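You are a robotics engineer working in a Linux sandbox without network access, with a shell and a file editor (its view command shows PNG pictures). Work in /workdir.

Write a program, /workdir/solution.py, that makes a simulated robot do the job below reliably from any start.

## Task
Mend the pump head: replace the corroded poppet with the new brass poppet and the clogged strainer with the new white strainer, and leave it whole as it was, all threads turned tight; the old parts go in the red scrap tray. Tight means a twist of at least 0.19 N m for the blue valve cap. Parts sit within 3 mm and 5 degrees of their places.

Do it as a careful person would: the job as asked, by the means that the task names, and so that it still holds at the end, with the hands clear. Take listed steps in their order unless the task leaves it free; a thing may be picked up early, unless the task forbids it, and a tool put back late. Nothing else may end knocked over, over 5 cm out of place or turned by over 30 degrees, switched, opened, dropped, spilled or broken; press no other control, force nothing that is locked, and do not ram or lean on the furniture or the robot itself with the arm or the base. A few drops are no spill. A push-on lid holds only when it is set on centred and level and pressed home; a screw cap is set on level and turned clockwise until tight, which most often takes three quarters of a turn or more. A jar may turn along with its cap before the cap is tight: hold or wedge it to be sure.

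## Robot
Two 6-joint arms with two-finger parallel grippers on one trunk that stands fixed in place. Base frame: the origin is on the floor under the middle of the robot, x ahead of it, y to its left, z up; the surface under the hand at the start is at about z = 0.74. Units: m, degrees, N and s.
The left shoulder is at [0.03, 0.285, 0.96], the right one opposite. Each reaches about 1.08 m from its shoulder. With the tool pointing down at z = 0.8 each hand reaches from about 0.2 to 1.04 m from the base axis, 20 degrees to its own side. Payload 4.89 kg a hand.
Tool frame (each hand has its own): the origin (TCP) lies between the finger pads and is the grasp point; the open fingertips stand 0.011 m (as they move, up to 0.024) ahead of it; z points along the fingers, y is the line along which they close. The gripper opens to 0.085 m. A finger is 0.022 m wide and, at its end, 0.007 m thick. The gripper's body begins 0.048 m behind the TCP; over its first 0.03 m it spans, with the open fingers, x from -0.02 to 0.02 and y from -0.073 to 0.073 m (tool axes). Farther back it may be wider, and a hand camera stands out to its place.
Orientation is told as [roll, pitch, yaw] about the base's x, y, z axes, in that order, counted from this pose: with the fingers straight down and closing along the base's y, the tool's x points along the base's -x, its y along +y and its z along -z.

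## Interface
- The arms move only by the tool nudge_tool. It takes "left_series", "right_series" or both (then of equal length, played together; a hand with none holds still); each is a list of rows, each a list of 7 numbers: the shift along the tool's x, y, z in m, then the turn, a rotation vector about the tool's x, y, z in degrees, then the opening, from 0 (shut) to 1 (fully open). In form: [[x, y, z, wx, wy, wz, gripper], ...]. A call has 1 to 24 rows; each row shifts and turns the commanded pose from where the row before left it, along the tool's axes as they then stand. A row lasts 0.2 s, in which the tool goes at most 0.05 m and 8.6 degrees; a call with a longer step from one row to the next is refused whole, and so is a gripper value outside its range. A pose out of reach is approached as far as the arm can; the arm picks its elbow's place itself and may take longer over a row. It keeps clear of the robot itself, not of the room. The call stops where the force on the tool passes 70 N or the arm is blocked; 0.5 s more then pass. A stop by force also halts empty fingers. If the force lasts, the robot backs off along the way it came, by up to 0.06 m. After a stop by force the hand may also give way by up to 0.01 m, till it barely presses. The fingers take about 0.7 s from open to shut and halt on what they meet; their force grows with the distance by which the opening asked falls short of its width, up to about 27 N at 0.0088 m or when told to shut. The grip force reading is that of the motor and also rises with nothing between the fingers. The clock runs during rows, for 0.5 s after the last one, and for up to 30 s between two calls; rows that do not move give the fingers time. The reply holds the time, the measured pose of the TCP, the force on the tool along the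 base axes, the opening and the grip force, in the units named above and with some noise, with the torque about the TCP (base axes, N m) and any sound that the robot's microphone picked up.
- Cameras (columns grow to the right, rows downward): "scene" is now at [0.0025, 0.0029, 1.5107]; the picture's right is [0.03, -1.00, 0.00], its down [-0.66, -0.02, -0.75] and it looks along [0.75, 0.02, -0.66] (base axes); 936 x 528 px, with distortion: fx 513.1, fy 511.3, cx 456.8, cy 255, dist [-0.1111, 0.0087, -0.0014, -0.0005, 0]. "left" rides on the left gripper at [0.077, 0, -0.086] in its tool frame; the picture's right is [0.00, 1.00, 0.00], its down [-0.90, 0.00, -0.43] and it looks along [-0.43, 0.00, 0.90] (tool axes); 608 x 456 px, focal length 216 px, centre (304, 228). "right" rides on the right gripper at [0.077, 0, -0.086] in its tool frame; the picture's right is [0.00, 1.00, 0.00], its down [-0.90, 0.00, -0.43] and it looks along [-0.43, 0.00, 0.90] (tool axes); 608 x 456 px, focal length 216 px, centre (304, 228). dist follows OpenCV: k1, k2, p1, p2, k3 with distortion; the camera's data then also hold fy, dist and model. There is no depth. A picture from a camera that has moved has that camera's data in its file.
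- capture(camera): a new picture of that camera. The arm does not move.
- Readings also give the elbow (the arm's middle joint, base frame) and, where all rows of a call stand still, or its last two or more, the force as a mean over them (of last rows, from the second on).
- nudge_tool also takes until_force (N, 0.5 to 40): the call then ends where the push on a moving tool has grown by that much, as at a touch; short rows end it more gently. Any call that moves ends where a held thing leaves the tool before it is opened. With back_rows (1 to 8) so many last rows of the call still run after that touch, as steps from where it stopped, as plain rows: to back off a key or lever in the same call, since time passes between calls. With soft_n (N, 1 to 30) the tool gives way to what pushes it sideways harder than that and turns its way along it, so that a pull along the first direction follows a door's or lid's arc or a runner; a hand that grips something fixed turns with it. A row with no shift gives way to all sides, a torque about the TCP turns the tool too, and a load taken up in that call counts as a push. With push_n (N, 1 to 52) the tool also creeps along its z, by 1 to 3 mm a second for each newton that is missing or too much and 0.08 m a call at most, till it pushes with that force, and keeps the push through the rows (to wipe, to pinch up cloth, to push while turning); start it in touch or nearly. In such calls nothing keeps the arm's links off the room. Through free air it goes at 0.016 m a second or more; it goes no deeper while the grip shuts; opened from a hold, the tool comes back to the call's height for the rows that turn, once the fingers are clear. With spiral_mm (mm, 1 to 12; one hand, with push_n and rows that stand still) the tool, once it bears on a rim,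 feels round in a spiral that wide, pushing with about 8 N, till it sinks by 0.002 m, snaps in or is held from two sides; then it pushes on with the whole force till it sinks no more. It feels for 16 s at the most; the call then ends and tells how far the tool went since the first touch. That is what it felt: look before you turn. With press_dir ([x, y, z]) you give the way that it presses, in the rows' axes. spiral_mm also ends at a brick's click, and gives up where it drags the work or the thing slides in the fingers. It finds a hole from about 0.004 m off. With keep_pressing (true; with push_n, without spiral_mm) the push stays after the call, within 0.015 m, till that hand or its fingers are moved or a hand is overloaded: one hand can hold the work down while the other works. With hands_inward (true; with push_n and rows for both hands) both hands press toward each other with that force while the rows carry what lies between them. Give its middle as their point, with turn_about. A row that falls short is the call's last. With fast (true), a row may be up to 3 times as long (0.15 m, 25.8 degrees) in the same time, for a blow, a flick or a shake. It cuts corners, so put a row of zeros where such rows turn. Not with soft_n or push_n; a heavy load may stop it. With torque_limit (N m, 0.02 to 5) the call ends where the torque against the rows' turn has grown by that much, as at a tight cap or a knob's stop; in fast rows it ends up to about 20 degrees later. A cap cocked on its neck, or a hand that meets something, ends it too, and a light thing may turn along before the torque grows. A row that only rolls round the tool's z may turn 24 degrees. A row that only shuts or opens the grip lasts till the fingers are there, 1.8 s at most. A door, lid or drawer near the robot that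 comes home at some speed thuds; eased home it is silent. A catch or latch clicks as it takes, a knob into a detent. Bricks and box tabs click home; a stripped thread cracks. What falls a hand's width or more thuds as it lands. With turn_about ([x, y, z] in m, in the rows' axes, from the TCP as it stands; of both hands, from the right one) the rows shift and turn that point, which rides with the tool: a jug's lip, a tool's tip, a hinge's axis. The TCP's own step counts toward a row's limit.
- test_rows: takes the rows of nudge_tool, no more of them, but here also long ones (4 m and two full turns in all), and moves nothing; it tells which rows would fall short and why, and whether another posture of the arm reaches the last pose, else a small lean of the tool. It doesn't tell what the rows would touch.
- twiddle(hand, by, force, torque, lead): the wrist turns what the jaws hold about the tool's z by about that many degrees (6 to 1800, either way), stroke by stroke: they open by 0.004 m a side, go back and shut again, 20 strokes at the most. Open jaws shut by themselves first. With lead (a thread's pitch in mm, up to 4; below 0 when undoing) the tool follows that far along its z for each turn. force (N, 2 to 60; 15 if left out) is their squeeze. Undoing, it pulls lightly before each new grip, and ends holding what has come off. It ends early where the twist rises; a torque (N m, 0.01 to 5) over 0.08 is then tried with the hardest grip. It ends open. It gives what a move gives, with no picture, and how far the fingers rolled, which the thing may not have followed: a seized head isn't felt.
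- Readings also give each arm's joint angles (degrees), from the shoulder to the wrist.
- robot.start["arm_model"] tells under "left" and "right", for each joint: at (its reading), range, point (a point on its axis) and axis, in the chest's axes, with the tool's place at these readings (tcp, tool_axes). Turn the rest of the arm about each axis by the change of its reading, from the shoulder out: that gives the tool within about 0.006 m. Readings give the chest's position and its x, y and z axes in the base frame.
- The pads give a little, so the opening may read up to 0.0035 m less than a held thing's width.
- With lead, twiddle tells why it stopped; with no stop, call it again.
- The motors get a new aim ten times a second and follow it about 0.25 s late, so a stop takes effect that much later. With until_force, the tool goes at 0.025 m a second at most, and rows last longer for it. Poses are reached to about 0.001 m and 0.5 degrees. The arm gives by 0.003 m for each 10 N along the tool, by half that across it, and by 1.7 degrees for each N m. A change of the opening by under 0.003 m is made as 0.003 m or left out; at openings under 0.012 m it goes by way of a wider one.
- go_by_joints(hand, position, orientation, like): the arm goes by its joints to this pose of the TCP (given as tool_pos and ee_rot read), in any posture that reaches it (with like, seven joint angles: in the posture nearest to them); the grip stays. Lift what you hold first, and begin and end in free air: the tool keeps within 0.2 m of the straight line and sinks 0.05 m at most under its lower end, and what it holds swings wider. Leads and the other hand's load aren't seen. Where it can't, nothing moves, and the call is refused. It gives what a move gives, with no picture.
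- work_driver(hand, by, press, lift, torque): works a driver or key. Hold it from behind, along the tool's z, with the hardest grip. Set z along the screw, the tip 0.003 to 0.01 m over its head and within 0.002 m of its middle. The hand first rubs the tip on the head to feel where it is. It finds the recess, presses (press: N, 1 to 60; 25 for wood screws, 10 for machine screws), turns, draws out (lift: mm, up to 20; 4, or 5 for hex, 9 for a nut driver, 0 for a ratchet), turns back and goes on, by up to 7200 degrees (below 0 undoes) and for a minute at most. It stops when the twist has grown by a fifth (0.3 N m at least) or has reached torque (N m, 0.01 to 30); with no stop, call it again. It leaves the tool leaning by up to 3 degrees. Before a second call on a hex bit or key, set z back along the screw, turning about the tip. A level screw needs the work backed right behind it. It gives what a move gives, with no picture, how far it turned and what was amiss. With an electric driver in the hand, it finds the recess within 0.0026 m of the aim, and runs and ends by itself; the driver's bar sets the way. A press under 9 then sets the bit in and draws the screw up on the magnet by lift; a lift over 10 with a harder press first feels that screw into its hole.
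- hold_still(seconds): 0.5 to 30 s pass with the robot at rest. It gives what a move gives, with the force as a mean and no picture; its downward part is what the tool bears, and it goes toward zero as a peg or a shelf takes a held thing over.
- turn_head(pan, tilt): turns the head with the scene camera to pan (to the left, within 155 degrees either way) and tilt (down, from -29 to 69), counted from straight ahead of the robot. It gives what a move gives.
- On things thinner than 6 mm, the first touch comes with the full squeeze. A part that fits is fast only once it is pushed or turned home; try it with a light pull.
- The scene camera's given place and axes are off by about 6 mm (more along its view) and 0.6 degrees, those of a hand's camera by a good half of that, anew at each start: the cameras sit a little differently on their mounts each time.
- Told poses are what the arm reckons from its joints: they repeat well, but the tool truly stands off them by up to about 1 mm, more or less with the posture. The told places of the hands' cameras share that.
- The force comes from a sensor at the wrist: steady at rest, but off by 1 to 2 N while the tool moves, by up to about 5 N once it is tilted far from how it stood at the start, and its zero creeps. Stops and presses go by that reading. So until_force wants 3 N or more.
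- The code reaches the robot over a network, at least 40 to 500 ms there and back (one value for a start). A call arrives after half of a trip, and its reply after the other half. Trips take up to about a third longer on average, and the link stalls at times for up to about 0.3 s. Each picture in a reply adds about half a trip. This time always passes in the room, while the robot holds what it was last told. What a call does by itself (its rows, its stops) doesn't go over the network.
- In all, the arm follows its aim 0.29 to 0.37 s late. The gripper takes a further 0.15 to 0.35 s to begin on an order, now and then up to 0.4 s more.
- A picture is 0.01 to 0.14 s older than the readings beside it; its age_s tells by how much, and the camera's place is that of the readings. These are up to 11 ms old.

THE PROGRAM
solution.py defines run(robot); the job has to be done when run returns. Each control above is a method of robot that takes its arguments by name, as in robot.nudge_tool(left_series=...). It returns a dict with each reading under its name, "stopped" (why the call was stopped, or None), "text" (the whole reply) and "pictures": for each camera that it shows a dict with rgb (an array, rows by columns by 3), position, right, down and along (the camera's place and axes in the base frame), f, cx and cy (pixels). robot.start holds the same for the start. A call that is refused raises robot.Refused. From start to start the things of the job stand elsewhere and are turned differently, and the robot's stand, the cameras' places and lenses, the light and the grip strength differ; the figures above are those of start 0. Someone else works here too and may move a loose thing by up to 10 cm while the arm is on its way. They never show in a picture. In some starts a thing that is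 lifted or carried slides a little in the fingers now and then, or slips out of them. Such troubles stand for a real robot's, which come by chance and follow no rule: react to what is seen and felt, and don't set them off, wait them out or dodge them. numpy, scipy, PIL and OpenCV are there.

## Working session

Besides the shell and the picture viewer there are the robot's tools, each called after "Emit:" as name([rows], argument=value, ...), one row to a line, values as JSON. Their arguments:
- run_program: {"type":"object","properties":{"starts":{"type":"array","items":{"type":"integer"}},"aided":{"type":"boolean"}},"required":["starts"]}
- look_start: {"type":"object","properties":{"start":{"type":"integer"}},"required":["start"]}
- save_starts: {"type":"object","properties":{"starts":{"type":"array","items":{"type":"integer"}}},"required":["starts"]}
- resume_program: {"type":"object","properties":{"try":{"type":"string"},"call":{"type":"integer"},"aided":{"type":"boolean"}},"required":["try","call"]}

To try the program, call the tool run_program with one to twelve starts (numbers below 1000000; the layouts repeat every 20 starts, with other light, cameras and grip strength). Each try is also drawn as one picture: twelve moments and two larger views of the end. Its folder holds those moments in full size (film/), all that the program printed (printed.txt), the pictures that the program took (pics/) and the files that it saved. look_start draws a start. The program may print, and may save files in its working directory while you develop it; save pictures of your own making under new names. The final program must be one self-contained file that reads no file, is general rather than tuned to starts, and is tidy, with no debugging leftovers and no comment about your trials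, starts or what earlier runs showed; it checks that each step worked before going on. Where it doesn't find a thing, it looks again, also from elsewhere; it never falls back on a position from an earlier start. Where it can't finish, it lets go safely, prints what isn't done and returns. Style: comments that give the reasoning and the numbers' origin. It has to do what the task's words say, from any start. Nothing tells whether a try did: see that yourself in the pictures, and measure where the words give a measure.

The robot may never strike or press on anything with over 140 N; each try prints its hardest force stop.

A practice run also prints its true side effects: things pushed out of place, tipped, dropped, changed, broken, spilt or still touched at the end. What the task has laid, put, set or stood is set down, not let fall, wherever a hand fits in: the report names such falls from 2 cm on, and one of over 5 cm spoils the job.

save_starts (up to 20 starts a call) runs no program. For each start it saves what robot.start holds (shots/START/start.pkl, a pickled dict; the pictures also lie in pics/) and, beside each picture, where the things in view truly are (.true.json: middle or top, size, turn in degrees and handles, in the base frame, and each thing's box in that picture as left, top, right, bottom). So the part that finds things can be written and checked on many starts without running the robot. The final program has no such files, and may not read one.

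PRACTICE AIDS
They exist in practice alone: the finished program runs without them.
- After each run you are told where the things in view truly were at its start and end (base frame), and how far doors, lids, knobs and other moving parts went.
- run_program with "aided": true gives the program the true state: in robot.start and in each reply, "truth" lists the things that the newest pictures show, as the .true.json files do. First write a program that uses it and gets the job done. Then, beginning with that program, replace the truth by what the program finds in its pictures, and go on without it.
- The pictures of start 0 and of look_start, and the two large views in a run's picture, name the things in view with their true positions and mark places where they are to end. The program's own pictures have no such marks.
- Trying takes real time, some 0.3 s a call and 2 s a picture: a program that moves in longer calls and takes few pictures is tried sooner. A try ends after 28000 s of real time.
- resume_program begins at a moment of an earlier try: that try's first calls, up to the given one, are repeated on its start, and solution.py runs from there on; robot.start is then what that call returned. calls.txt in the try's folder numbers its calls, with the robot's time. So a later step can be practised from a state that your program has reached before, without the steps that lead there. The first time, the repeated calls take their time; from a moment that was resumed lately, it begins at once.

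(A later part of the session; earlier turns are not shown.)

```bash
cd /workdir; ls; ls dev runs; wc -l dev/sol.py; sed -n 1,420p dev/sol.py
```

```text
__pycache__
dev
pics
runs
shots
solution.py
start0
dev:
b1.py
cal.pkl
cal.py
common.py
data.py
e1.py
e2.py
e3.py
e4.py
e5.py
e6.py
ed.py
geo.py
inj.py
lg.sh
lib.py
mk.sh
mont.py
mounts.pkl
mounts2.pkl
off.py
pk.py
proto.py
r0.pkl
r1.pkl
slides.py
sol.py
spring.pkl
t1.py
t2.py
t3.py
t4.py
t4r.py
t5.py
t6.py
t7.py
t8.py
t9.py
tail.py
tip.py
u1.py
u2.py
u3.py
v1.py
v2.py
vis.py

runs:
002_start0
003_start0
004_start0
005_start0
006_start0
007_start0
008_start1
008_start6
008_start9
009_start10
009_start12
009_start2
009_start3
009_start4
009_start5
009_start7
009_start8
010_start10
011_start10
012_start10
013_start0
013_start1
013_start11
013_start4
014_start0
014_start1
014_start11
014_start4
015_start0
015_start11
015_start13
015_start14
015_start15
015_start16
015_start17
015_start18
015_start19
015_start4
016_start20
016_start21
016_start22
016_start23
016_start25
016_start27
016_start28
016_start30
016_start33
016_start35
1116 dev/sol.py
"""Mend the pump head.

Under its blue cap the pump holds the strainer, and inside that a spring on the
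stem of the poppet.  The program unscrews the cap, takes these three out, puts
the two old parts in the scrap tray, fits the new poppet, the spring and the
new strainer, and screws the cap tight.

Things are found by laying their known outline and colour over a picture.  A
loose thing may be moved at any time, so it is looked at again right before it
is gripped.  Whether a part is held, seated or tight is felt: by the opening of
the fingers, by the height at which something is touched, and by the torque.

Units are m, degrees and N; positions are in the base frame unless noted.
Sizes of the parts and of the pump are measured on them; those of the gripper
and the cameras are the robot's own figures.
"""
import itertools

import cv2
import numpy as np
from scipy.spatial.transform import Rotation

UP = np.array([0.0, 0.0, 1.0])
STANDING = [(0, 0)]         # the one attitude (heading, tilt) of an upright round part
BENCH = 0.74                # height of the bench top
PUMP_TALL = 0.165           # from the bench to the top of the tight cap
WELL = 0.053                # from the top of the tight cap down to the floor of the well
NECK = 0.010                # from that floor up to the rim of the neck
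TRAY_FLOOR = 0.004          # over the bench
MOVED = 0.13                # how far to look for a thing that someone may have moved by 0.1
WORKPLACE = (0.25, 0.6)     # the bench reaches this far in x and y from the pump, at least
PITCH = 0.002               # of the cap's thread, which is three turns long

FULL = 0.085                # widest opening of the fingers
STROKE = (-140.0, 150.0)    # yaws between which the wrist turns, 10 or more short of its stops
MARGIN = 0.012              # room kept to everything while travelling
HOVER = 0.06                # looks are taken from this far over the grip: above any part
TOUCH = 4.0                 # a touch, safely over the 3 N that the wrist can tell
SLIDE = 0.028               # a part can't have slid farther down the pads and still be held
TIGHT = 0.33                # N m: the 0.19 asked for, and ample allowance for the wrist's error

CAMERA = np.array([0.077, 0.0, -0.086])     # the hand camera's nominal place, tool frame
CAMERA_AXES = np.array([[0.0, 1.0, 0.0], [-0.9022, 0.0, -0.4313], [-0.4313, 0.0, 0.9022]])


class Stuck(Exception):
    """The job can't go on."""


class Slipped(Exception):
    """What was held has left the fingers."""


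# ---------------------------------------------------------------- geometry

def grid(*axes):
    """Every combination of the given values, one in each row."""
    return np.stack(np.meshgrid(*axes), -1).reshape(-1, len(axes)).astype(float)


def unit(vectors):
    return vectors / np.maximum(np.linalg.norm(vectors, axis=-1, keepdims=True), 1e-9)


def apart(a, b):
    """Distance as seen from above."""
    return np.hypot(a[..., 0] - b[..., 0], a[..., 1] - b[..., 1])


def heading(angle):
    """The level direction at this angle from the base's x."""
    angle = np.radians(angle)
    return np.stack([np.cos(angle), np.sin(angle), np.zeros_like(angle)], -1)


def wrap(angle):
    return (angle + 180) % 360 - 180


def from_rpy(rpy):
    """The tool's axes, as columns, from the robot's roll, pitch and yaw."""
    return Rotation.from_euler('xyz', rpy, degrees=True).as_matrix() @ np.diag([-1.0, 1.0, -1.0])


def tool_axes(yaw=0.0, lean=0.0):
    """Fingers down, leant about their closing line (over 0 lowers the camera), then yawed."""
    return from_rpy([0.0, -lean, yaw])


def yaw_lean(rot):
    yaw = np.degrees(np.arctan2(-rot[0, 1], rot[1, 1]))
    return yaw, np.degrees(np.arctan2(rot[:, 2] @ heading(yaw), -rot[2, 2]))


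def tip_reach(opening):
    """How far the fingertips stand ahead of the TCP: their linkage swings in an arc."""
    return 0.024 - 0.013 * (opening / FULL) ** 2.6


def gaps(balls, blocks):
    """For each ball (x, y, z, radius) the gap to the nearest of the blocks, which stand on the floor.

    A block is (x, y, heading, half length, half width, rounding, height of its top).
    """
    offset = balls[:, None, :2] - blocks[:, :2]
    local = (offset[..., 0] + 1j * offset[..., 1]) * np.exp(-1j * np.radians(blocks[:, 2]))
    beside = np.hypot(np.maximum(abs(local.real) - blocks[:, 3], 0),
                      np.maximum(abs(local.imag) - blocks[:, 4], 0)) - blocks[:, 5]
    above = balls[:, 2:3] - blocks[:, 6]
    return np.hypot(np.maximum(beside, 0), np.maximum(above, 0)).min(1) - balls[:, 3]


def room(balls, blocks):
    return gaps(balls, blocks).min()


def climb(score, start, span):
    """Best (score, point) near start, on a grid that shrinks to 1/20 of span."""
    span = np.array(span, float)
    steps = grid(*[np.linspace(-s, s, 5) if s else [0] for s in span])
    for shrink in 0.6 ** np.arange(7):
        points = start + steps * shrink
        scores = score(points)
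        start = points[scores.argmax()]
    return scores.max(), start


# ---------------------------------------------------------------- seeing

class View:
    """A picture, prepared for matching, and where it was taken from.

    Pixels are complex numbers: column + 1j * row.
    """

    def __init__(self, picture, place=None, axes=None):
        self.picture = picture
        self.place = np.array(picture['position']) if place is None else place
        self.axes = np.array([picture[k] for k in ('right', 'down', 'along')]) if axes is None else axes
        rgb = picture['rgb'].astype(np.float32)

        # Edges: the squared gradient keeps an edge's direction and drops its sign.  Divided by
        # the contrast around it, it is alike in shadow and light; the 5 keeps the grain down.
        smooth = cv2.GaussianBlur(rgb, (0, 0), 1.3)
        slope = (cv2.Scharr(smooth, -1, 1, 0) + 1j * cv2.Scharr(smooth, -1, 0, 1)) / 32
        edges = (slope ** 2).sum(2) / (cv2.GaussianBlur((abs(slope) ** 2).sum(2), (0, 0), 3) + 5)
        edges /= np.sqrt(np.maximum(abs(edges), 1e-6))
        self.edges = np.dstack([edges.real, edges.imag]).astype(np.float32)

        # Busy: near 1 where fine detail is well over the 1.5 % of the bench's own mottling.
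        fine, coarse = (cv2.GaussianBlur(rgb.mean(2), (0, 0), blur) for blur in (0.8, 2))
        detail = cv2.GaussianBlur((fine - coarse) ** 2, (0, 0), 1.2) / (coarse + 40) ** 2
        self.busy = detail / (detail + 0.015 ** 2)

        # Tint: log(red / green) and log(blue / green), less the cast that the grey bench shows.
        log = np.log(cv2.GaussianBlur(rgb, (0, 0), 0.8) + 8)
        self.tint = log[..., [0, 2]] - log[..., [1]]
        bench = self.pixels(grid(np.arange(0.6, 1.0, 0.01), np.arange(-0.6, 0.6, 0.01), [BENCH]))
        lit = bench[self.sample(rgb, bench).min(1) > 45]
        if len(lit):
            self.tint -= np.median(self.sample(self.tint, lit), 0)

    def pixels(self, points):
        local = (points - self.place) @ self.axes.T
        depth = np.maximum(local[..., 2], 0.01)
        x, y = local[..., 0] / depth, local[..., 1] / depth
        if 'dist' in self.picture:
            k1, k2, p1, p2, k3 = self.picture['dist']
            r2 = np.minimum(x * x + y * y, 2)       # far outside the picture the model folds back
            bulge = 1 + r2 * (k1 + r2 * (k2 + r2 * k3))
            x, y = (x * bulge + 2 * p1 * x * y + p2 * (r2 + 2 * x * x),
                    y * bulge + 2 * p2 * x * y + p1 * (r2 + 2 * y * y))
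        f, cx, cy = (self.picture[k] for k in ('f', 'cx', 'cy'))
        return cx - 0.5 + f * x + 1j * (cy - 0.5 + self.picture.get('fy', f) * y)

    def shows(self, points, blocks=()):
        """Which points are in the picture, and hidden neither by the gripper nor by the blocks."""
        rows, columns = self.busy.shape
        px = self.pixels(points)
        shown = (px.real > 0) & (px.real < columns) & (px.imag > 0) & (px.imag < rows)
        if 'dist' not in self.picture:      # a hand camera: the gripper is a wedge below the middle
            slope = (px - (columns + 1j * rows) / 2) / self.picture['f']
            shown &= (slope.imag < 0.15) | (abs(slope.real) > 0.3 + 1.1 * slope.imag)
        if len(blocks):
            for rise in (0, 0.015, 0.03, 0.05, 0.075, 0.1, 0.14, 0.19):     # up the lines of sight
                sight = self.place - points[shown]
                on_sight = points[shown] + sight * np.minimum(rise / sight[:, 2:], 1)
                shown[shown] = gaps(np.c_[on_sight, np.zeros(len(sight))], blocks) > 0
        return shown

    @staticmethod
    def sample(image, px):
        """The image's values at these pixels; 0 outside it."""
        chunks = np.array_split(px.reshape(len(px), -1), 1 + len(px) // 30000)  # OpenCV's limit
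        values = [cv2.remap(image, c.real.astype(np.float32), c.imag.astype(np.float32),
                            cv2.INTER_LINEAR) for c in chunks]
        return np.concatenate(values).reshape(px.shape + image.shape[2:])

    def follows(self, lines):
        """How well edges follow the lines [guess, line, point, xyz]: 0 by chance, 1 well."""
        px = self.pixels(lines)
        step = np.diff(px, axis=-1)
        edges = self.sample(self.edges, px[..., 1:] - step / 2)
        length = np.maximum(abs(step), 1e-6)
        across = -step ** 2 / length
        return (edges[..., 0] * across.real + edges[..., 1] * across.imag).sum((1, 2)) / length.sum((1, 2))

    def likeness(self, points, tint):
        """How well the points [guess, point, xyz] have the tint (two means, two spreads)."""
        off = (self.sample(self.tint, self.pixels(points)) - tint[:2]) / tint[2:]
        return np.exp(-0.5 * (off ** 2).sum(-1)).mean(1)


def camera_place(picture):
    """(score, place in the tool frame) of a hand camera, from the fully open fingertips.

    The camera sits some 3 mm off its nominal place, more than the fits allow.  Its turn is off
    too, but that matters little near the fingertips, where the parts are measured.
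    """
    inner, outer = FULL / 2, FULL / 2 + 0.007
    edges = [((0.011, outer, 0.001), (0.011, outer, 0.006)),            # the back of the finger
             ((0.0098, inner + 0.001, 0.0098), (0.0098, outer - 0.001, 0.0098)),    # its round corner
             ((0.007, inner, 0.011), (-0.007, inner, 0.011)),           # the end of the pad
             ((-0.011, inner, 0.007), (-0.011, inner, -0.007)),         # its far side
             ((-0.011, inner, -0.007), (-0.011, inner, -0.020))]
    finger = np.array([np.linspace(a, b, 9) for a, b in edges])
    fingers = np.concatenate([finger, finger * [1, -1, 1]])
    view = View(picture, CAMERA, CAMERA_AXES)
    # Shifts are counted across and along the line of sight, as the latter shows least.
    sight = unit(-CAMERA)
    ways = np.array([[0, 1, 0], np.cross(sight, [0, 1, 0]), sight])

    def score(shifts):
        return view.follows(fingers - (shifts @ ways)[:, None, None])

    steps = np.linspace(-0.009, 0.009, 19)
    shifts = grid(steps, steps, steps[::3])
    best, shift = climb(score, shifts[score(shifts).argmax()], [0.001, 0.001, 0.003])
    return best, CAMERA + shift @ ways


class Thing:
    """Something to be found.  Its pose is (x, y, height of what it rests on, heading, tilt)."""

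    step = 0.004        # of the search grid; a match fades over about as much
    pose = None

    def find(self, view, points, attitudes):
        """The best (score, pose) near these points, in one of the attitudes (heading, tilt)."""
        if not len(points):
            return 0.0, None
        if len(attitudes) > 1:      # only the likeliest sixth of the points is worth that much time
            points = points[np.argsort(-self.promise(view, points))[:1 + len(points) // 6]]
        poses = np.concatenate([np.c_[points, np.tile(attitude, (len(points), 1))] for attitude in attitudes])
        scores = np.concatenate([self.score(view, some, 5)
                                 for some in np.array_split(poses, 1 + len(poses) // 3000)])
        span = [self.step, self.step, 0, 10 if len(attitudes) > 1 else 0, 0]
        fits = []
        for _ in range(5):          # the coarse grid may rank the true peak below a few others
            pose = poses[scores.argmax()]
            fits.append(climb(lambda some: self.score(view, some, 11), pose, span))
            scores[(apart(poses, pose) < 2 * self.step) & (abs(wrap(poses[:, 3] - pose[3])) < 40)] = -1
        return max(fits, key=lambda fit: fit[0])

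    def around(self, centre, reach):
        """The search grid on the bench, up to reach (one value, or x and y) from centre."""
        x, y = (np.arange(-r, r + 1e-6, self.step) for r in np.broadcast_to(reach, 2))
        return grid(centre[0] + x, centre[1] + y, [BENCH])


class Fixture(Thing):
    """The tray or the leaflet: a four-cornered outline, and the blocks to keep clear of."""

    step = 0.008
    attitudes = [(angle, 0) for angle in range(-42, 43, 6)]

    def __init__(self, name, corners, tint, blocks, enough):
        self.name, self.corners, self.enough = name, np.array(corners), enough
        self.tint, self.own_blocks = np.array(tint), np.array(blocks)

    @staticmethod
    def placed(points, poses):
        """Points [point, xyz] of its own frame, at each of the poses."""
        turned = (points[:, 0] + 1j * points[:, 1]) * np.exp(1j * np.radians(poses[:, 3:4]))
        heights = np.broadcast_to(points[:, 2], turned.shape)
        return poses[:, None, :3] + np.stack([turned.real, turned.imag, heights], -1)

    def promise(self, view, points):
        middle = self.corners.mean(0)
        return view.likeness(points[:, None] + (self.corners + middle) / 2, self.tint)

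    def score(self, view, poses, count):
        rim = np.linspace(self.corners, np.roll(self.corners, 1, 0), 2 * count, axis=1).reshape(-1, 3)
        lines = self.placed(rim, poses).reshape(len(poses), 4, -1, 3)
        inside = self.placed(0.9 * rim[::2] + 0.1 * rim.mean(0), poses)
        return view.follows(lines) * np.sqrt(view.likeness(inside, self.tint))

    def blocks(self):
        middles = self.placed(self.own_blocks, self.pose[None])[0]
        return [(x, y, self.pose[3], half_x, half_y, 0, top)
                for (x, y, top), (half_x, half_y) in zip(middles, self.own_blocks[:, 3:])]


class Part(Thing):
    """A round part: cylinders (radius, from, to) along its axis, counted from its foot."""

    def __init__(self, name, cylinders, tint, enough, width, hold, seat, lying=90):
        self.name, self.cylinders, self.tint = name, cylinders, np.array(tint)
        self.enough = enough    # the score from which a match is believed
        self.width = width      # between the pads
        self.hold = hold        # the TCP's height over its foot when it is gripped standing
        self.seat = seat        # the height of its foot over the floor of the pump's well
        self.radius, self.height = cylinders[0][0], cylinders[-1][2]
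        self.lying = [(angle, lying) for angle in range(-180, 180, 15)]
        self.fell = False       # whether it may be lying
        self.gap = min(FULL, width + 0.024)     # the opening with which it is approached
        self.place = None       # 'pump', 'bench', 'tray' or 'hand'; None if unknown

    def ends(self, poses):
        """The foot and the axis at these poses."""
        tilt = np.radians(poses[..., 4:])
        level = heading(poses[..., 3]) * np.sin(tilt)
        return poses[..., :3] + UP * self.radius * np.sin(tilt) - level * self.height / 2, level + UP * np.cos(tilt)

    def rings(self, view, poses):
        """For each pose the camera's distance from the axis, its height along it, and a function
        that gives points by radius, height and angle (0 toward the camera)."""
        foot, axis = self.ends(poses)
        along = ((view.place - foot) * axis).sum(1, keepdims=True)
        beside = view.place - foot - along * axis
        front = unit(beside)
        side = np.cross(axis, front)

        def points(radius, height, angle):
            return (foot[:, None] + np.asarray(height)[..., None] * axis[:, None]
                    + radius * np.cos(angle)[..., None] * front[:, None]
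                    + radius * np.sin(angle)[..., None] * side[:, None])

        return np.linalg.norm(beside, axis=1, keepdims=True), along, points

    def promise(self, view, points):
        middle = points + UP * self.radius
        return view.likeness(middle[:, None], self.tint) * (0.2 + view.sample(view.busy, view.pixels(middle)))

    def score(self, view, poses, count):
        distance, along, points = self.rings(view, poses)
        sweep = np.linspace(-1, 1, count)
        lines, skin = [], []
        for radius, low, high in self.cylinders:
            seen = np.arccos(radius / np.maximum(distance, radius))     # half the side that shows
            for end, faces in ((low, along < low), (high, along > high)):
                lines += [points(radius, end, seen * sweep),
                          points(radius, end, np.pi + (np.pi - seen) * sweep * faces)]
            lines += [points(radius, np.linspace(low, high, count), way * seen + 0 * sweep) for way in (-1, 1)]
            skin += [points(radius, z, np.array([-0.7, 0, 0.7])) for z in np.linspace(low, high, 5)[1:-1]]
        outline = view.follows(np.stack(lines, 1))
        return self.shape(view, poses, outline) * np.sqrt(view.likeness(np.concatenate(skin, 1), self.tint))

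    def shape(self, view, poses, outline):
        return outline

    def blocks(self):
        x, y, floor, angle, tilt = self.pose
        if tilt:
            return [(x, y, angle, self.height / 2, self.radius, 0, floor + 2 * self.radius)]
        return [(x, y, 0, 0, 0, self.radius, floor + self.height)]


class Spring(Part):
    """Bright wire has the bench's grey and a ragged outline, but is busy where the bench is calm."""

    def shape(self, view, poses, outline):
        points = self.rings(view, poses)[2]
        angles = np.arange(6) * np.pi / 3
        coils = np.concatenate([points(0.7 * self.radius, z, angles)
                                for z in np.linspace(0.008, self.height, 4)], 1)
        # The surroundings: a ring of pixels round both ends, 4 px clear of the blurred outline.
        foot, axis = self.ends(poses)
        low, high = view.pixels(foot), view.pixels(foot + axis * self.height)
        scale = view.picture['f'] / ((foot + axis * self.height / 2 - view.place) @ view.axes[2])
        out = (1.25 * self.radius * scale + 4) * np.exp(1j * np.angle(high - low))
        fan = out[:, None] * np.exp(1j * np.linspace(-np.pi / 2, np.pi / 2, 7))
        ring = np.c_[high[:, None] + fan, low[:, None] - fan, ((low + high) / 2)[:, None] + fan[:, [0, -1]]]
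        busy = view.sample(view.busy, view.pixels(coils)).mean(1) - view.sample(view.busy, ring).mean(1)
        return 0.4 * outline + 0.8 * busy


# ---------------------------------------------------------------- moving

class Arm:
    """One arm.  The robot takes relative moves, so the commanded pose is kept track of here."""

    def __init__(self, robot, name):
        self.robot, self.name, self.reply = robot, name, robot.start
        self.side = 1 if name == 'left' else -1
        self.base = np.add(robot.start['arm_model'][name]['point'][0], robot.start['chest position'])
        self.pos, self.rot = self.measured()
        self.gap = FULL
        self.camera = CAMERA
        self.load = self.load_foot = self.load_axis = None      # what it holds, in the tool frame

    def read(self, key):
        return self.reply[f'{self.name}_{key}']

    def measured(self):
        return np.array(self.read('tool_pos')), from_rpy(self.read('ee_rot'))

    def picture(self):
        return self.robot.capture(camera=self.name)['pictures'][self.name]

    def look(self):
        pos, rot = self.measured()
        return View(self.picture(), pos + rot @ self.camera, CAMERA_AXES @ rot.T)

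    def wrist(self, pos, rot):
        """Where the forearm ends at this pose.  The lengths are those of the arm's model: 0.242
        from the TCP to the last bend, 0.134 across and 0.1 along the plane of the arm."""
        bend = pos - 0.242 * rot[:, 2]
        out = bend - self.base
        swing = np.arctan2(out[1], out[0]) + self.side * np.arcsin(min(1, 0.134 / np.hypot(*out[:2])))
```

```bash
cd /workdir; sed -n 420,780p dev/sol.py
```

```text
        swing = np.arctan2(out[1], out[0]) + self.side * np.arcsin(min(1, 0.134 / np.hypot(*out[:2])))
        across = heading(np.degrees(swing) + 90)
        return bend - across * (out @ across) - 0.1 * unit(np.cross(rot[:, 2], across))

    def spare(self, pos, rot):
        """How much farther the arm, 0.817 from shoulder to wrist, could stretch at this pose."""
        return 0.817 - np.linalg.norm(self.wrist(pos, rot) - self.base)

    def balls(self, pos, rot, gap):
        """Balls (x, y, z, radius) that cover the fingers, the gripper, its camera and the wrist."""
        half = gap / 2
        balls = [(0, 0, -0.075, 0.03), (0, 0, -0.11, 0.042), (0, 0, -0.15, 0.042), (0, 0, -0.2, 0.05),
                 (0, 0, -0.25, 0.06), (0.077, 0, -0.095, 0.03)]
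        for way in (-1, 1):
            balls += [(0, way * (half + 0.002), tip_reach(gap) - 0.012, 0.012),
                      (0, way * (half + 0.01), -0.015, 0.017),
                      (0, way * (half + 0.06) / 2, -0.04, 0.02), (0, way * 0.053, -0.065, 0.022)]
        balls = np.array(balls)
        return np.vstack([np.c_[pos + balls[:, :3] @ rot.T, balls[:, 3]], [*self.wrist(pos, rot), 0.065]])

    def load_points(self, pos, rot):
        """The middles and rims of both ends of the held part, as balls without size."""
        angles = np.arange(8)[:, None] * np.pi / 4
        rim = np.cos(angles) * [0, 1, 0] + np.sin(angles) * np.cross(self.load_axis, [0, 1, 0])
        points = [self.load_foot + self.load_axis * z + radius * np.vstack([rim, [0, 0, 0]])
                  for radius, z in ((self.load.radius, 0), (self.load.cylinders[-1][0], self.load.height))]
        return np.c_[pos + np.concatenate(points) @ rot.T, np.zeros(18)]

    def send(self, rows, **options):
        """Play rows (shift, turn).  False if they were cut short; Slipped if the load is gone."""
        series = [[*map(float, row), self.gap / FULL] for row in rows]
        self.reply = self.robot.nudge_tool(**{f'{self.name}_series': series}, **options)
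        whole = not self.reply['stopped'] and 'out of reach' not in self.reply['text']
        if not whole or 'push_n' in options:
            self.pos, self.rot = self.measured()
        if self.load and self.read('opening') < self.gap + 0.003:
            raise Slipped
        return whole

    def play(self, poses, **options):
        """One row to each pose (pos, rot) in turn, in calls of at most 24 rows."""
        for first in range(0, len(poses), 24):
            rows = []
            for pos, rot in poses[first:first + 24]:
                turn = Rotation.from_matrix(self.rot.T @ rot).as_rotvec(degrees=True)
                rows.append([*(self.rot.T @ (pos - self.pos)), *turn])
                self.pos, self.rot = pos, rot
            if not self.send(rows, **options):
                return False
        return True

    def go(self, way, step=0.04, **options):
        """Straight from pose to pose, in rows within the robot's limits, then come to rest."""
        poses = [(self.pos, self.rot)]
        for pos, rot in way:
            from_pos, from_rot = poses[-1]
            turn = Rotation.from_matrix(from_rot.T @ rot).as_rotvec(degrees=True)
            count = 1 + int(max(np.linalg.norm(pos - from_pos) / step, np.linalg.norm(turn) / 8))
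            poses += [(from_pos + (pos - from_pos) * share,
                       from_rot @ Rotation.from_rotvec(turn * share, degrees=True).as_matrix())
                      for share in np.arange(1, count + 1) / count]
        return self.play(poses[1:] + poses[-1:], **options)

    def rise(self, by, step=0.015, **options):
        return self.go([(self.pos + UP * by, self.rot)], step, **options)

    def feel_down(self, lowest):
        """Sink slowly.  The TCP's height where something is touched, None if nothing is."""
        if self.rise(lowest - self.pos[2], 0.003, until_force=TOUCH):
            return None
        return self.measured()[0][2]

    def settle(self, pos):
        """Correct the hand's place by its readings, to the half millimetre that the arm allows."""
        for _ in range(3):
            error = pos - self.measured()[0]
            error[abs(error) < 0.00055] = 0
            if not error.any():
                break
            self.go([(self.pos + error, self.rot)])
        self.pos = pos

    def grip(self, gap):
        self.gap = min(max(0.0, gap), FULL)
        self.play([(self.pos, self.rot)])

    def roll_to(self, yaw, pitch=0.0, step=22, **options):
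        """Turn about the upright tool's axis, following a right-hand thread of this pitch."""
        by = yaw - yaw_lean(self.rot)[0]
        count = 1 + int(abs(by) / step)
        poses = [(self.pos + UP * pitch * angle / 360,
                  self.rot @ Rotation.from_euler('z', -angle, degrees=True).as_matrix())
                 for angle in by * np.arange(1, count + 1) / count]
        return self.play(poses + poses[-1:], **options)


# ---------------------------------------------------------------- the job

class Job:
    def __init__(self, robot):
        self.robot = robot
        self.arms = [Arm(robot, 'right'), Arm(robot, 'left')]
        self.main = None        # the arm that works on the pump
        self.well = None        # the middle of the floor of the pump's well
        self.cap_touch = None   # the TCP's height when the shut fingers touch the tight cap
        self.yaws = itertools.cycle((0, 30, -30))       # so that a second look differs from the first

        # Tints are those of the parts' colours, with spreads that cover shade and shine.  The
        # parts are held near their tops, so that the fingertips stay above the pump's neck.
        strainer = [(0.0197, 0.0005, 0.047)]
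        poppet = [(0.0115, 0, 0.009), (0.0058, 0.011, 0.04)]    # lying, its thin end droops by 10
        self.cap = Part('valve cap', [(0.0283, 0.006, 0.049)], (-0.42, 0.16, 0.22, 0.12), 0.5,
                        width=0.0575, hold=0.036, seat=NECK)
        self.old_strainer = Part('clogged strainer', strainer, (0.4, -0.3, 0.3, 0.14), 0.5,
                                 width=0.04, hold=0.04, seat=0)
        self.new_strainer = Part('white strainer', strainer, (0, 0, 0.1, 0.1), 0.75,
                                 width=0.04, hold=0.04, seat=0)
        self.spring = Spring('spring', [(0.0092, 0.001, 0.032)], (0, 0, 0.1, 0.1), 0.68,
                             width=0.019, hold=0.031, seat=0.01)
        self.old_poppet = Part('corroded poppet', poppet, (-0.25, -0.2, 0.15, 0.12), 0.4,
                               width=0.012, hold=0.04, seat=0, lying=100)
        self.new_poppet = Part('brass poppet', poppet, (0.17, -0.55, 0.14, 0.28), 0.4,
                               width=0.012, hold=0.04, seat=0, lying=100)
        self.parts = [self.cap, self.old_strainer, self.spring, self.old_poppet,
                      self.new_poppet, self.new_strainer]
        for part in self.parts[:4]:
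            part.place = 'pump'

        # The tray is 0.12 by 0.17 by 0.035 and stands in the way with its four walls.  The
        # leaflet is a tent 0.193 deep, 0.42 wide and 0.265 high, taken as three steps.
        self.tray = Fixture('scrap tray', grid([-0.059, 0.059], [-0.084, 0.084], [0.035])[[0, 1, 3, 2]],
                            (0.9, 0, 0.45, 0.15),
                            [(x, 0, 0.035, 0.004, 0.085) for x in (-0.056, 0.056)]
                            + [(0, y, 0.035, 0.06, 0.004) for y in (-0.081, 0.081)], 0.3)
        self.leaflet = Fixture('leaflet', [(-0.095, -0.21, 0), (-0.095, 0.21, 0), (0, 0.21, 0.265), (0, -0.21, 0.265)],
                               (0, 0, 0.2, 0.2),
                               [(0, 0, 0.088 * n, 0.032 * (4 - n), 0.21) for n in (1, 2, 3)], 0.5)

    # ------------------------------------------------------------ keeping clear

    def stack_top(self):
        inside = [part.seat + part.height for part in self.parts if part.place == 'pump']
        return self.well[2] + max([NECK] + inside)

    def blocks(self, without=None):
        """All that stands on the bench, as far as it is known."""
        x, y = self.well[:2]
        blocks = [(x, y, 0, 0, 0, 0.032, self.stack_top()),         # neck
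                  (x, y, 0, 0, 0, 0.043, BENCH + 0.075),            # body
                  (x, y, 0, 0.033, 0.092, 0, BENCH + 0.075),        # flanges
                  (x, y, 0, 0.058, 0.102, 0, BENCH + 0.012)]        # plate
        loose = [part for part in self.parts if part.place in ('bench', 'tray') and part is not without]
        for thing in loose + [self.tray, self.leaflet]:
            if thing.pose is not None:
                blocks += thing.blocks()
        return np.array(blocks)

    def travel(self, arm, pos, rot, gap=None):
        """Go there as low as the things on the way allow, so that nothing can fall far."""
        for other in self.arms:
            if other is not arm:
                self.park(other)
        self.cross(arm, pos, rot, arm.gap if gap is None else gap)

    def cross(self, arm, pos, rot, gap):
        blocks = np.vstack([self.blocks(), (0, 0, 0, 2, 2, 0, BENCH)])
        start, end = np.array(yaw_lean(arm.rot)), np.array(yaw_lean(rot))
        count = 1 + int(max(np.linalg.norm(pos - arm.pos) / 0.025, np.linalg.norm(end - start) / 7))
        points = np.linspace(arm.pos, pos, count + 1)
        rots = [tool_axes(*angles) for angles in np.linspace(start, end, count + 1)]
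        floors = np.zeros(count + 1)
        for i, (point, axes) in enumerate(zip(points, rots)):
            for _ in range(80):
                balls = np.vstack([arm.balls(point, axes, width) for width in (gap, arm.gap)])
                if arm.load:    # it may hang lower than it was gripped
                    balls = np.vstack([balls, arm.load_points(point - UP * 0.01, axes)])
                if room(balls, blocks) < MARGIN:
                    point[2] = floors[i] = point[2] + 0.003
                elif arm.spare(point, axes) < 0 and 0 < i < count:
                    point += 0.004 * unit((arm.base - point) * [1, 1, 0])
                else:
                    break
        # Rise a step before an obstacle and sink a step after it.
        points[:, 2] = [max(point[2], *floors[max(0, i - 1):i + 2]) for i, point in enumerate(points)]
        arm.gap = gap
        way = list(zip(points, rots))[0 if floors[:2].any() else 1:]
        if floors[-2] and not floors[-1]:
            way.append((pos, rot))
        if not arm.go(way, 0.045) and np.linalg.norm(arm.pos - pos) > 0.02:
            raise Stuck(f'the {arm.name} arm was held up on its way')

    def park(self, arm):
        """Out of the other arm's and the head camera's way, in front of the bench."""
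        home = np.array([0.5, 0.42 * arm.side, 1.0])
        if np.linalg.norm(arm.pos - home) > 0.01:
            if self.well is None:   # nothing is known yet, but the hands begin above everything
                arm.go([(home, tool_axes())])
            else:
                self.cross(arm, home, tool_axes(), arm.gap)

    # ------------------------------------------------------------ looking

    def head_views(self):
        for arm in self.arms:
            self.park(arm)
        for pan in (None, 20, -20):
            if pan is not None:
                self.robot.turn_head(pan=pan, tilt=42)
            yield View(self.robot.capture(camera='scene')['pictures']['scene'])

    def view_over(self, point, yaw=0.0):
        """A look at the bench from 0.2 m over this point, or as near to it as a hand gets."""
        pos, rot = np.array([point[0], point[1], BENCH + 0.2]), tool_axes(yaw)
        arm = max(self.arms, key=lambda arm: arm.spare(pos, rot))
        while arm.spare(pos + UP * 0.02, rot) < 0.005:
            pos += 0.01 * unit((arm.base - pos) * [1, 1, 0])
        self.travel(arm, pos, rot, FULL)
        return arm.look()

    def views(self, last):
        """Pictures from ever more places, beginning where the thing was last."""
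        if last is not None:
            for yaw in (70, -70, 0):
                yield self.view_over(last, yaw)
        yield from itertools.islice(self.head_views(), 1)
        for x, y in grid([0.02, -0.14], [0.45, 0.2, -0.2, -0.45]):
            yield self.view_over(self.well + [x, y, 0])

    def sighting(self, thing, view, centre, reach):
        """The best (score, pose) of a thing up to reach from centre, where nothing else stands."""
        points = thing.around(centre, reach)
        if thing is self.tray:
            return thing.find(view, points[view.shows(points)], thing.attitudes)
        points[self.in_tray(points), 2] += TRAY_FLOOR
        points = points[view.shows(points + UP * 0.02, self.blocks(thing))]
        fit = thing.find(view, points, STANDING)
        if thing.fell or fit[0] < thing.enough:
            fit = max(fit, thing.find(view, points, thing.lying), key=lambda fit: fit[0])
        return fit

    def spot(self, thing, view, centre, reach=MOVED):
        """Look for a thing near centre and note where it is.  False if it isn't seen."""
        score, pose = self.sighting(thing, view, centre, reach)
        if score < thing.enough:
            return False
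        thing.pose = pose
        thing.place = 'tray' if self.in_tray(pose) else 'bench'
        return True

    def search(self, thing):
        """Find a thing.  Away from where it was, it has to show at one place in two pictures."""
        last = thing.pose
        if last is not None and self.spot(thing, self.view_over(last, next(self.yaws)), last):
            return
        for view in self.views(last):
            score, pose = self.sighting(thing, view, self.well, WORKPLACE)
            if score > 0.7 * thing.enough and self.spot(thing, self.view_over(pose, 35), pose, 0.03):
                return
        raise Stuck(f'the {thing.name} is nowhere to be seen')

    def in_tray(self, points):
        if self.tray.pose is None:
            return np.zeros(points.shape[:-1], bool)
        offset, angle = points[..., :3] - self.tray.pose[:3], self.tray.pose[3]
        return (abs(offset @ heading(angle)) < 0.053) & (abs(offset @ heading(angle + 90)) < 0.078)

    def find_cameras(self):
        for arm in self.arms:
            self.park(arm)
            # Three backgrounds, as something dark behind a fingertip may spoil one picture.
            fits = []
            for yaw in (25, -25, 0):
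                arm.roll_to(yaw)
                fits.append(camera_place(arm.picture()))
            if max(score for score, _ in fits) < 0.7:
                raise Stuck(f'the {arm.name} camera does not show the fingertips')
            arm.camera = np.median([place for _, place in fits], 0)

    def find_pump(self):
        """The pump is found by its cap, the tray and the leaflet by the way."""
        cap, on_pump = self.cap, UP * (PUMP_TALL - self.cap.height)
        for view in self.head_views():
            score, pose = cap.find(view, cap.around((0.82, 0), (0.2, 0.4)) + on_pump, STANDING)
            if score > 0.7:
                break
        else:
            raise Stuck('the pump is nowhere to be seen')
        self.well = np.array([pose[0], pose[1], BENCH + PUMP_TALL - WELL])
        behind = self.leaflet.around(self.well + [0.3, 0, 0], (0.2, 0.45))
        score, pose = self.leaflet.find(view, behind, self.leaflet.attitudes)
        if score > self.leaflet.enough:
            self.leaflet.pose = pose
        for thing in (self.tray, self.new_poppet, self.new_strainer):
            self.spot(thing, view, self.well, WORKPLACE)

        # The head camera is good to 2 cm only.  A hand looks from well above, then from close by
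        # and from three sides, so that what is left of its camera's error cancels.
        close = self.well + UP * (WELL + 0.03)
        self.main = arm = max(self.arms, key=lambda arm: arm.spare(close, tool_axes()) - 0.01 * arm.side)
        fixes = []
        for offset, yaw, reach in (((-0.06, 0, 0.065), 0, 0.06), ((0, 0, 0), -120, 0.012),
                                   ((0, 0, 0), 120, 0.012), ((0, 0, 0), 0, 0.012)):
            self.travel(arm, self.well + UP * (WELL + 0.03) + offset, tool_axes(yaw), FULL)
            view = arm.look()
            score, pose = cap.find(view, cap.around(self.well, reach) + on_pump, STANDING)
            if score < cap.enough:
                raise Stuck('the cap is not where the head camera saw it')
            if not any(offset):
                fixes.append((pose[:3], arm.rot))
            else:
                self.well[:2] = pose[:2]
        self.well[:2] = np.mean([pos for pos, _ in fixes], 0)[:2]
        arm.camera = arm.camera - np.mean([(pos - self.well) @ rot for pos, rot in fixes], 0) * [1, 1, 0]

        self.cap_touch = self.feel_top(self.well[2] + WELL)
        if self.cap_touch is None:
            raise Stuck('the cap is not at the height where it was seen')
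        self.well[2] = self.cap_touch - tip_reach(0) - WELL

    def feel_top(self, top):
        """The TCP's height when the shut fingers touch the pump's topmost part, expected at top."""
        arm = self.main
        above = np.array([*self.well[:2], top + tip_reach(0) + 0.016])
        self.travel(arm, above, tool_axes())
        arm.grip(0)
        arm.settle(above)
        height = arm.feel_down(above[2] - 0.024)
        arm.rise(above[2] - arm.pos[2])
        return height

    # ------------------------------------------------------------ taking

    def grip_point(self, part, rot):
        """Where the TCP goes to take a part off the bench."""
        foot, axis = part.ends(part.pose)
        if not part.pose[4]:
            return foot + UP * part.hold
        # Lying: across the middle of its last cylinder, with the fingertips just off the bench.
        middle = foot + axis * np.mean(part.cylinders[-1][1:])
        lowest = part.pose[2] + 0.001 - tip_reach(part.width) * rot[2, 2] + 0.011 * abs(rot[2, 0])
        return middle + rot[:, 2] * max(lowest - middle[2], 0.005) / rot[2, 2]

    @staticmethod
    def upright_lean(axis):
        """The lean at which a part with this axis (tool frame) stands; None if it is too much.

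        Near the bench the camera limits the lean to 26 one way, the gripper's body to 78 the other.
        """
        lean = np.degrees(np.arctan2(-axis[0], -axis[2]))
        return lean if -78 < lean < 27 else None

    def best_grasp(self, part, wanted):
        """The (arm, rot) to take a part off the bench with; the wanted arm and no lean if possible."""
        blocks, axis = self.blocks(part), part.ends(part.pose)[1]
        if part.pose[4]:
            yaws = np.clip(wrap(part.pose[3] + np.array([0, 180])), -150, 179)
            angles = grid(yaws, [26, 12, 0, -12, -26])
        else:
            angles = grid(np.arange(-135, 136, 15), [0, 8, 14, 20, 26, -12, -24])
        options = []
        for arm, (yaw, lean) in itertools.product(self.arms, angles):
```

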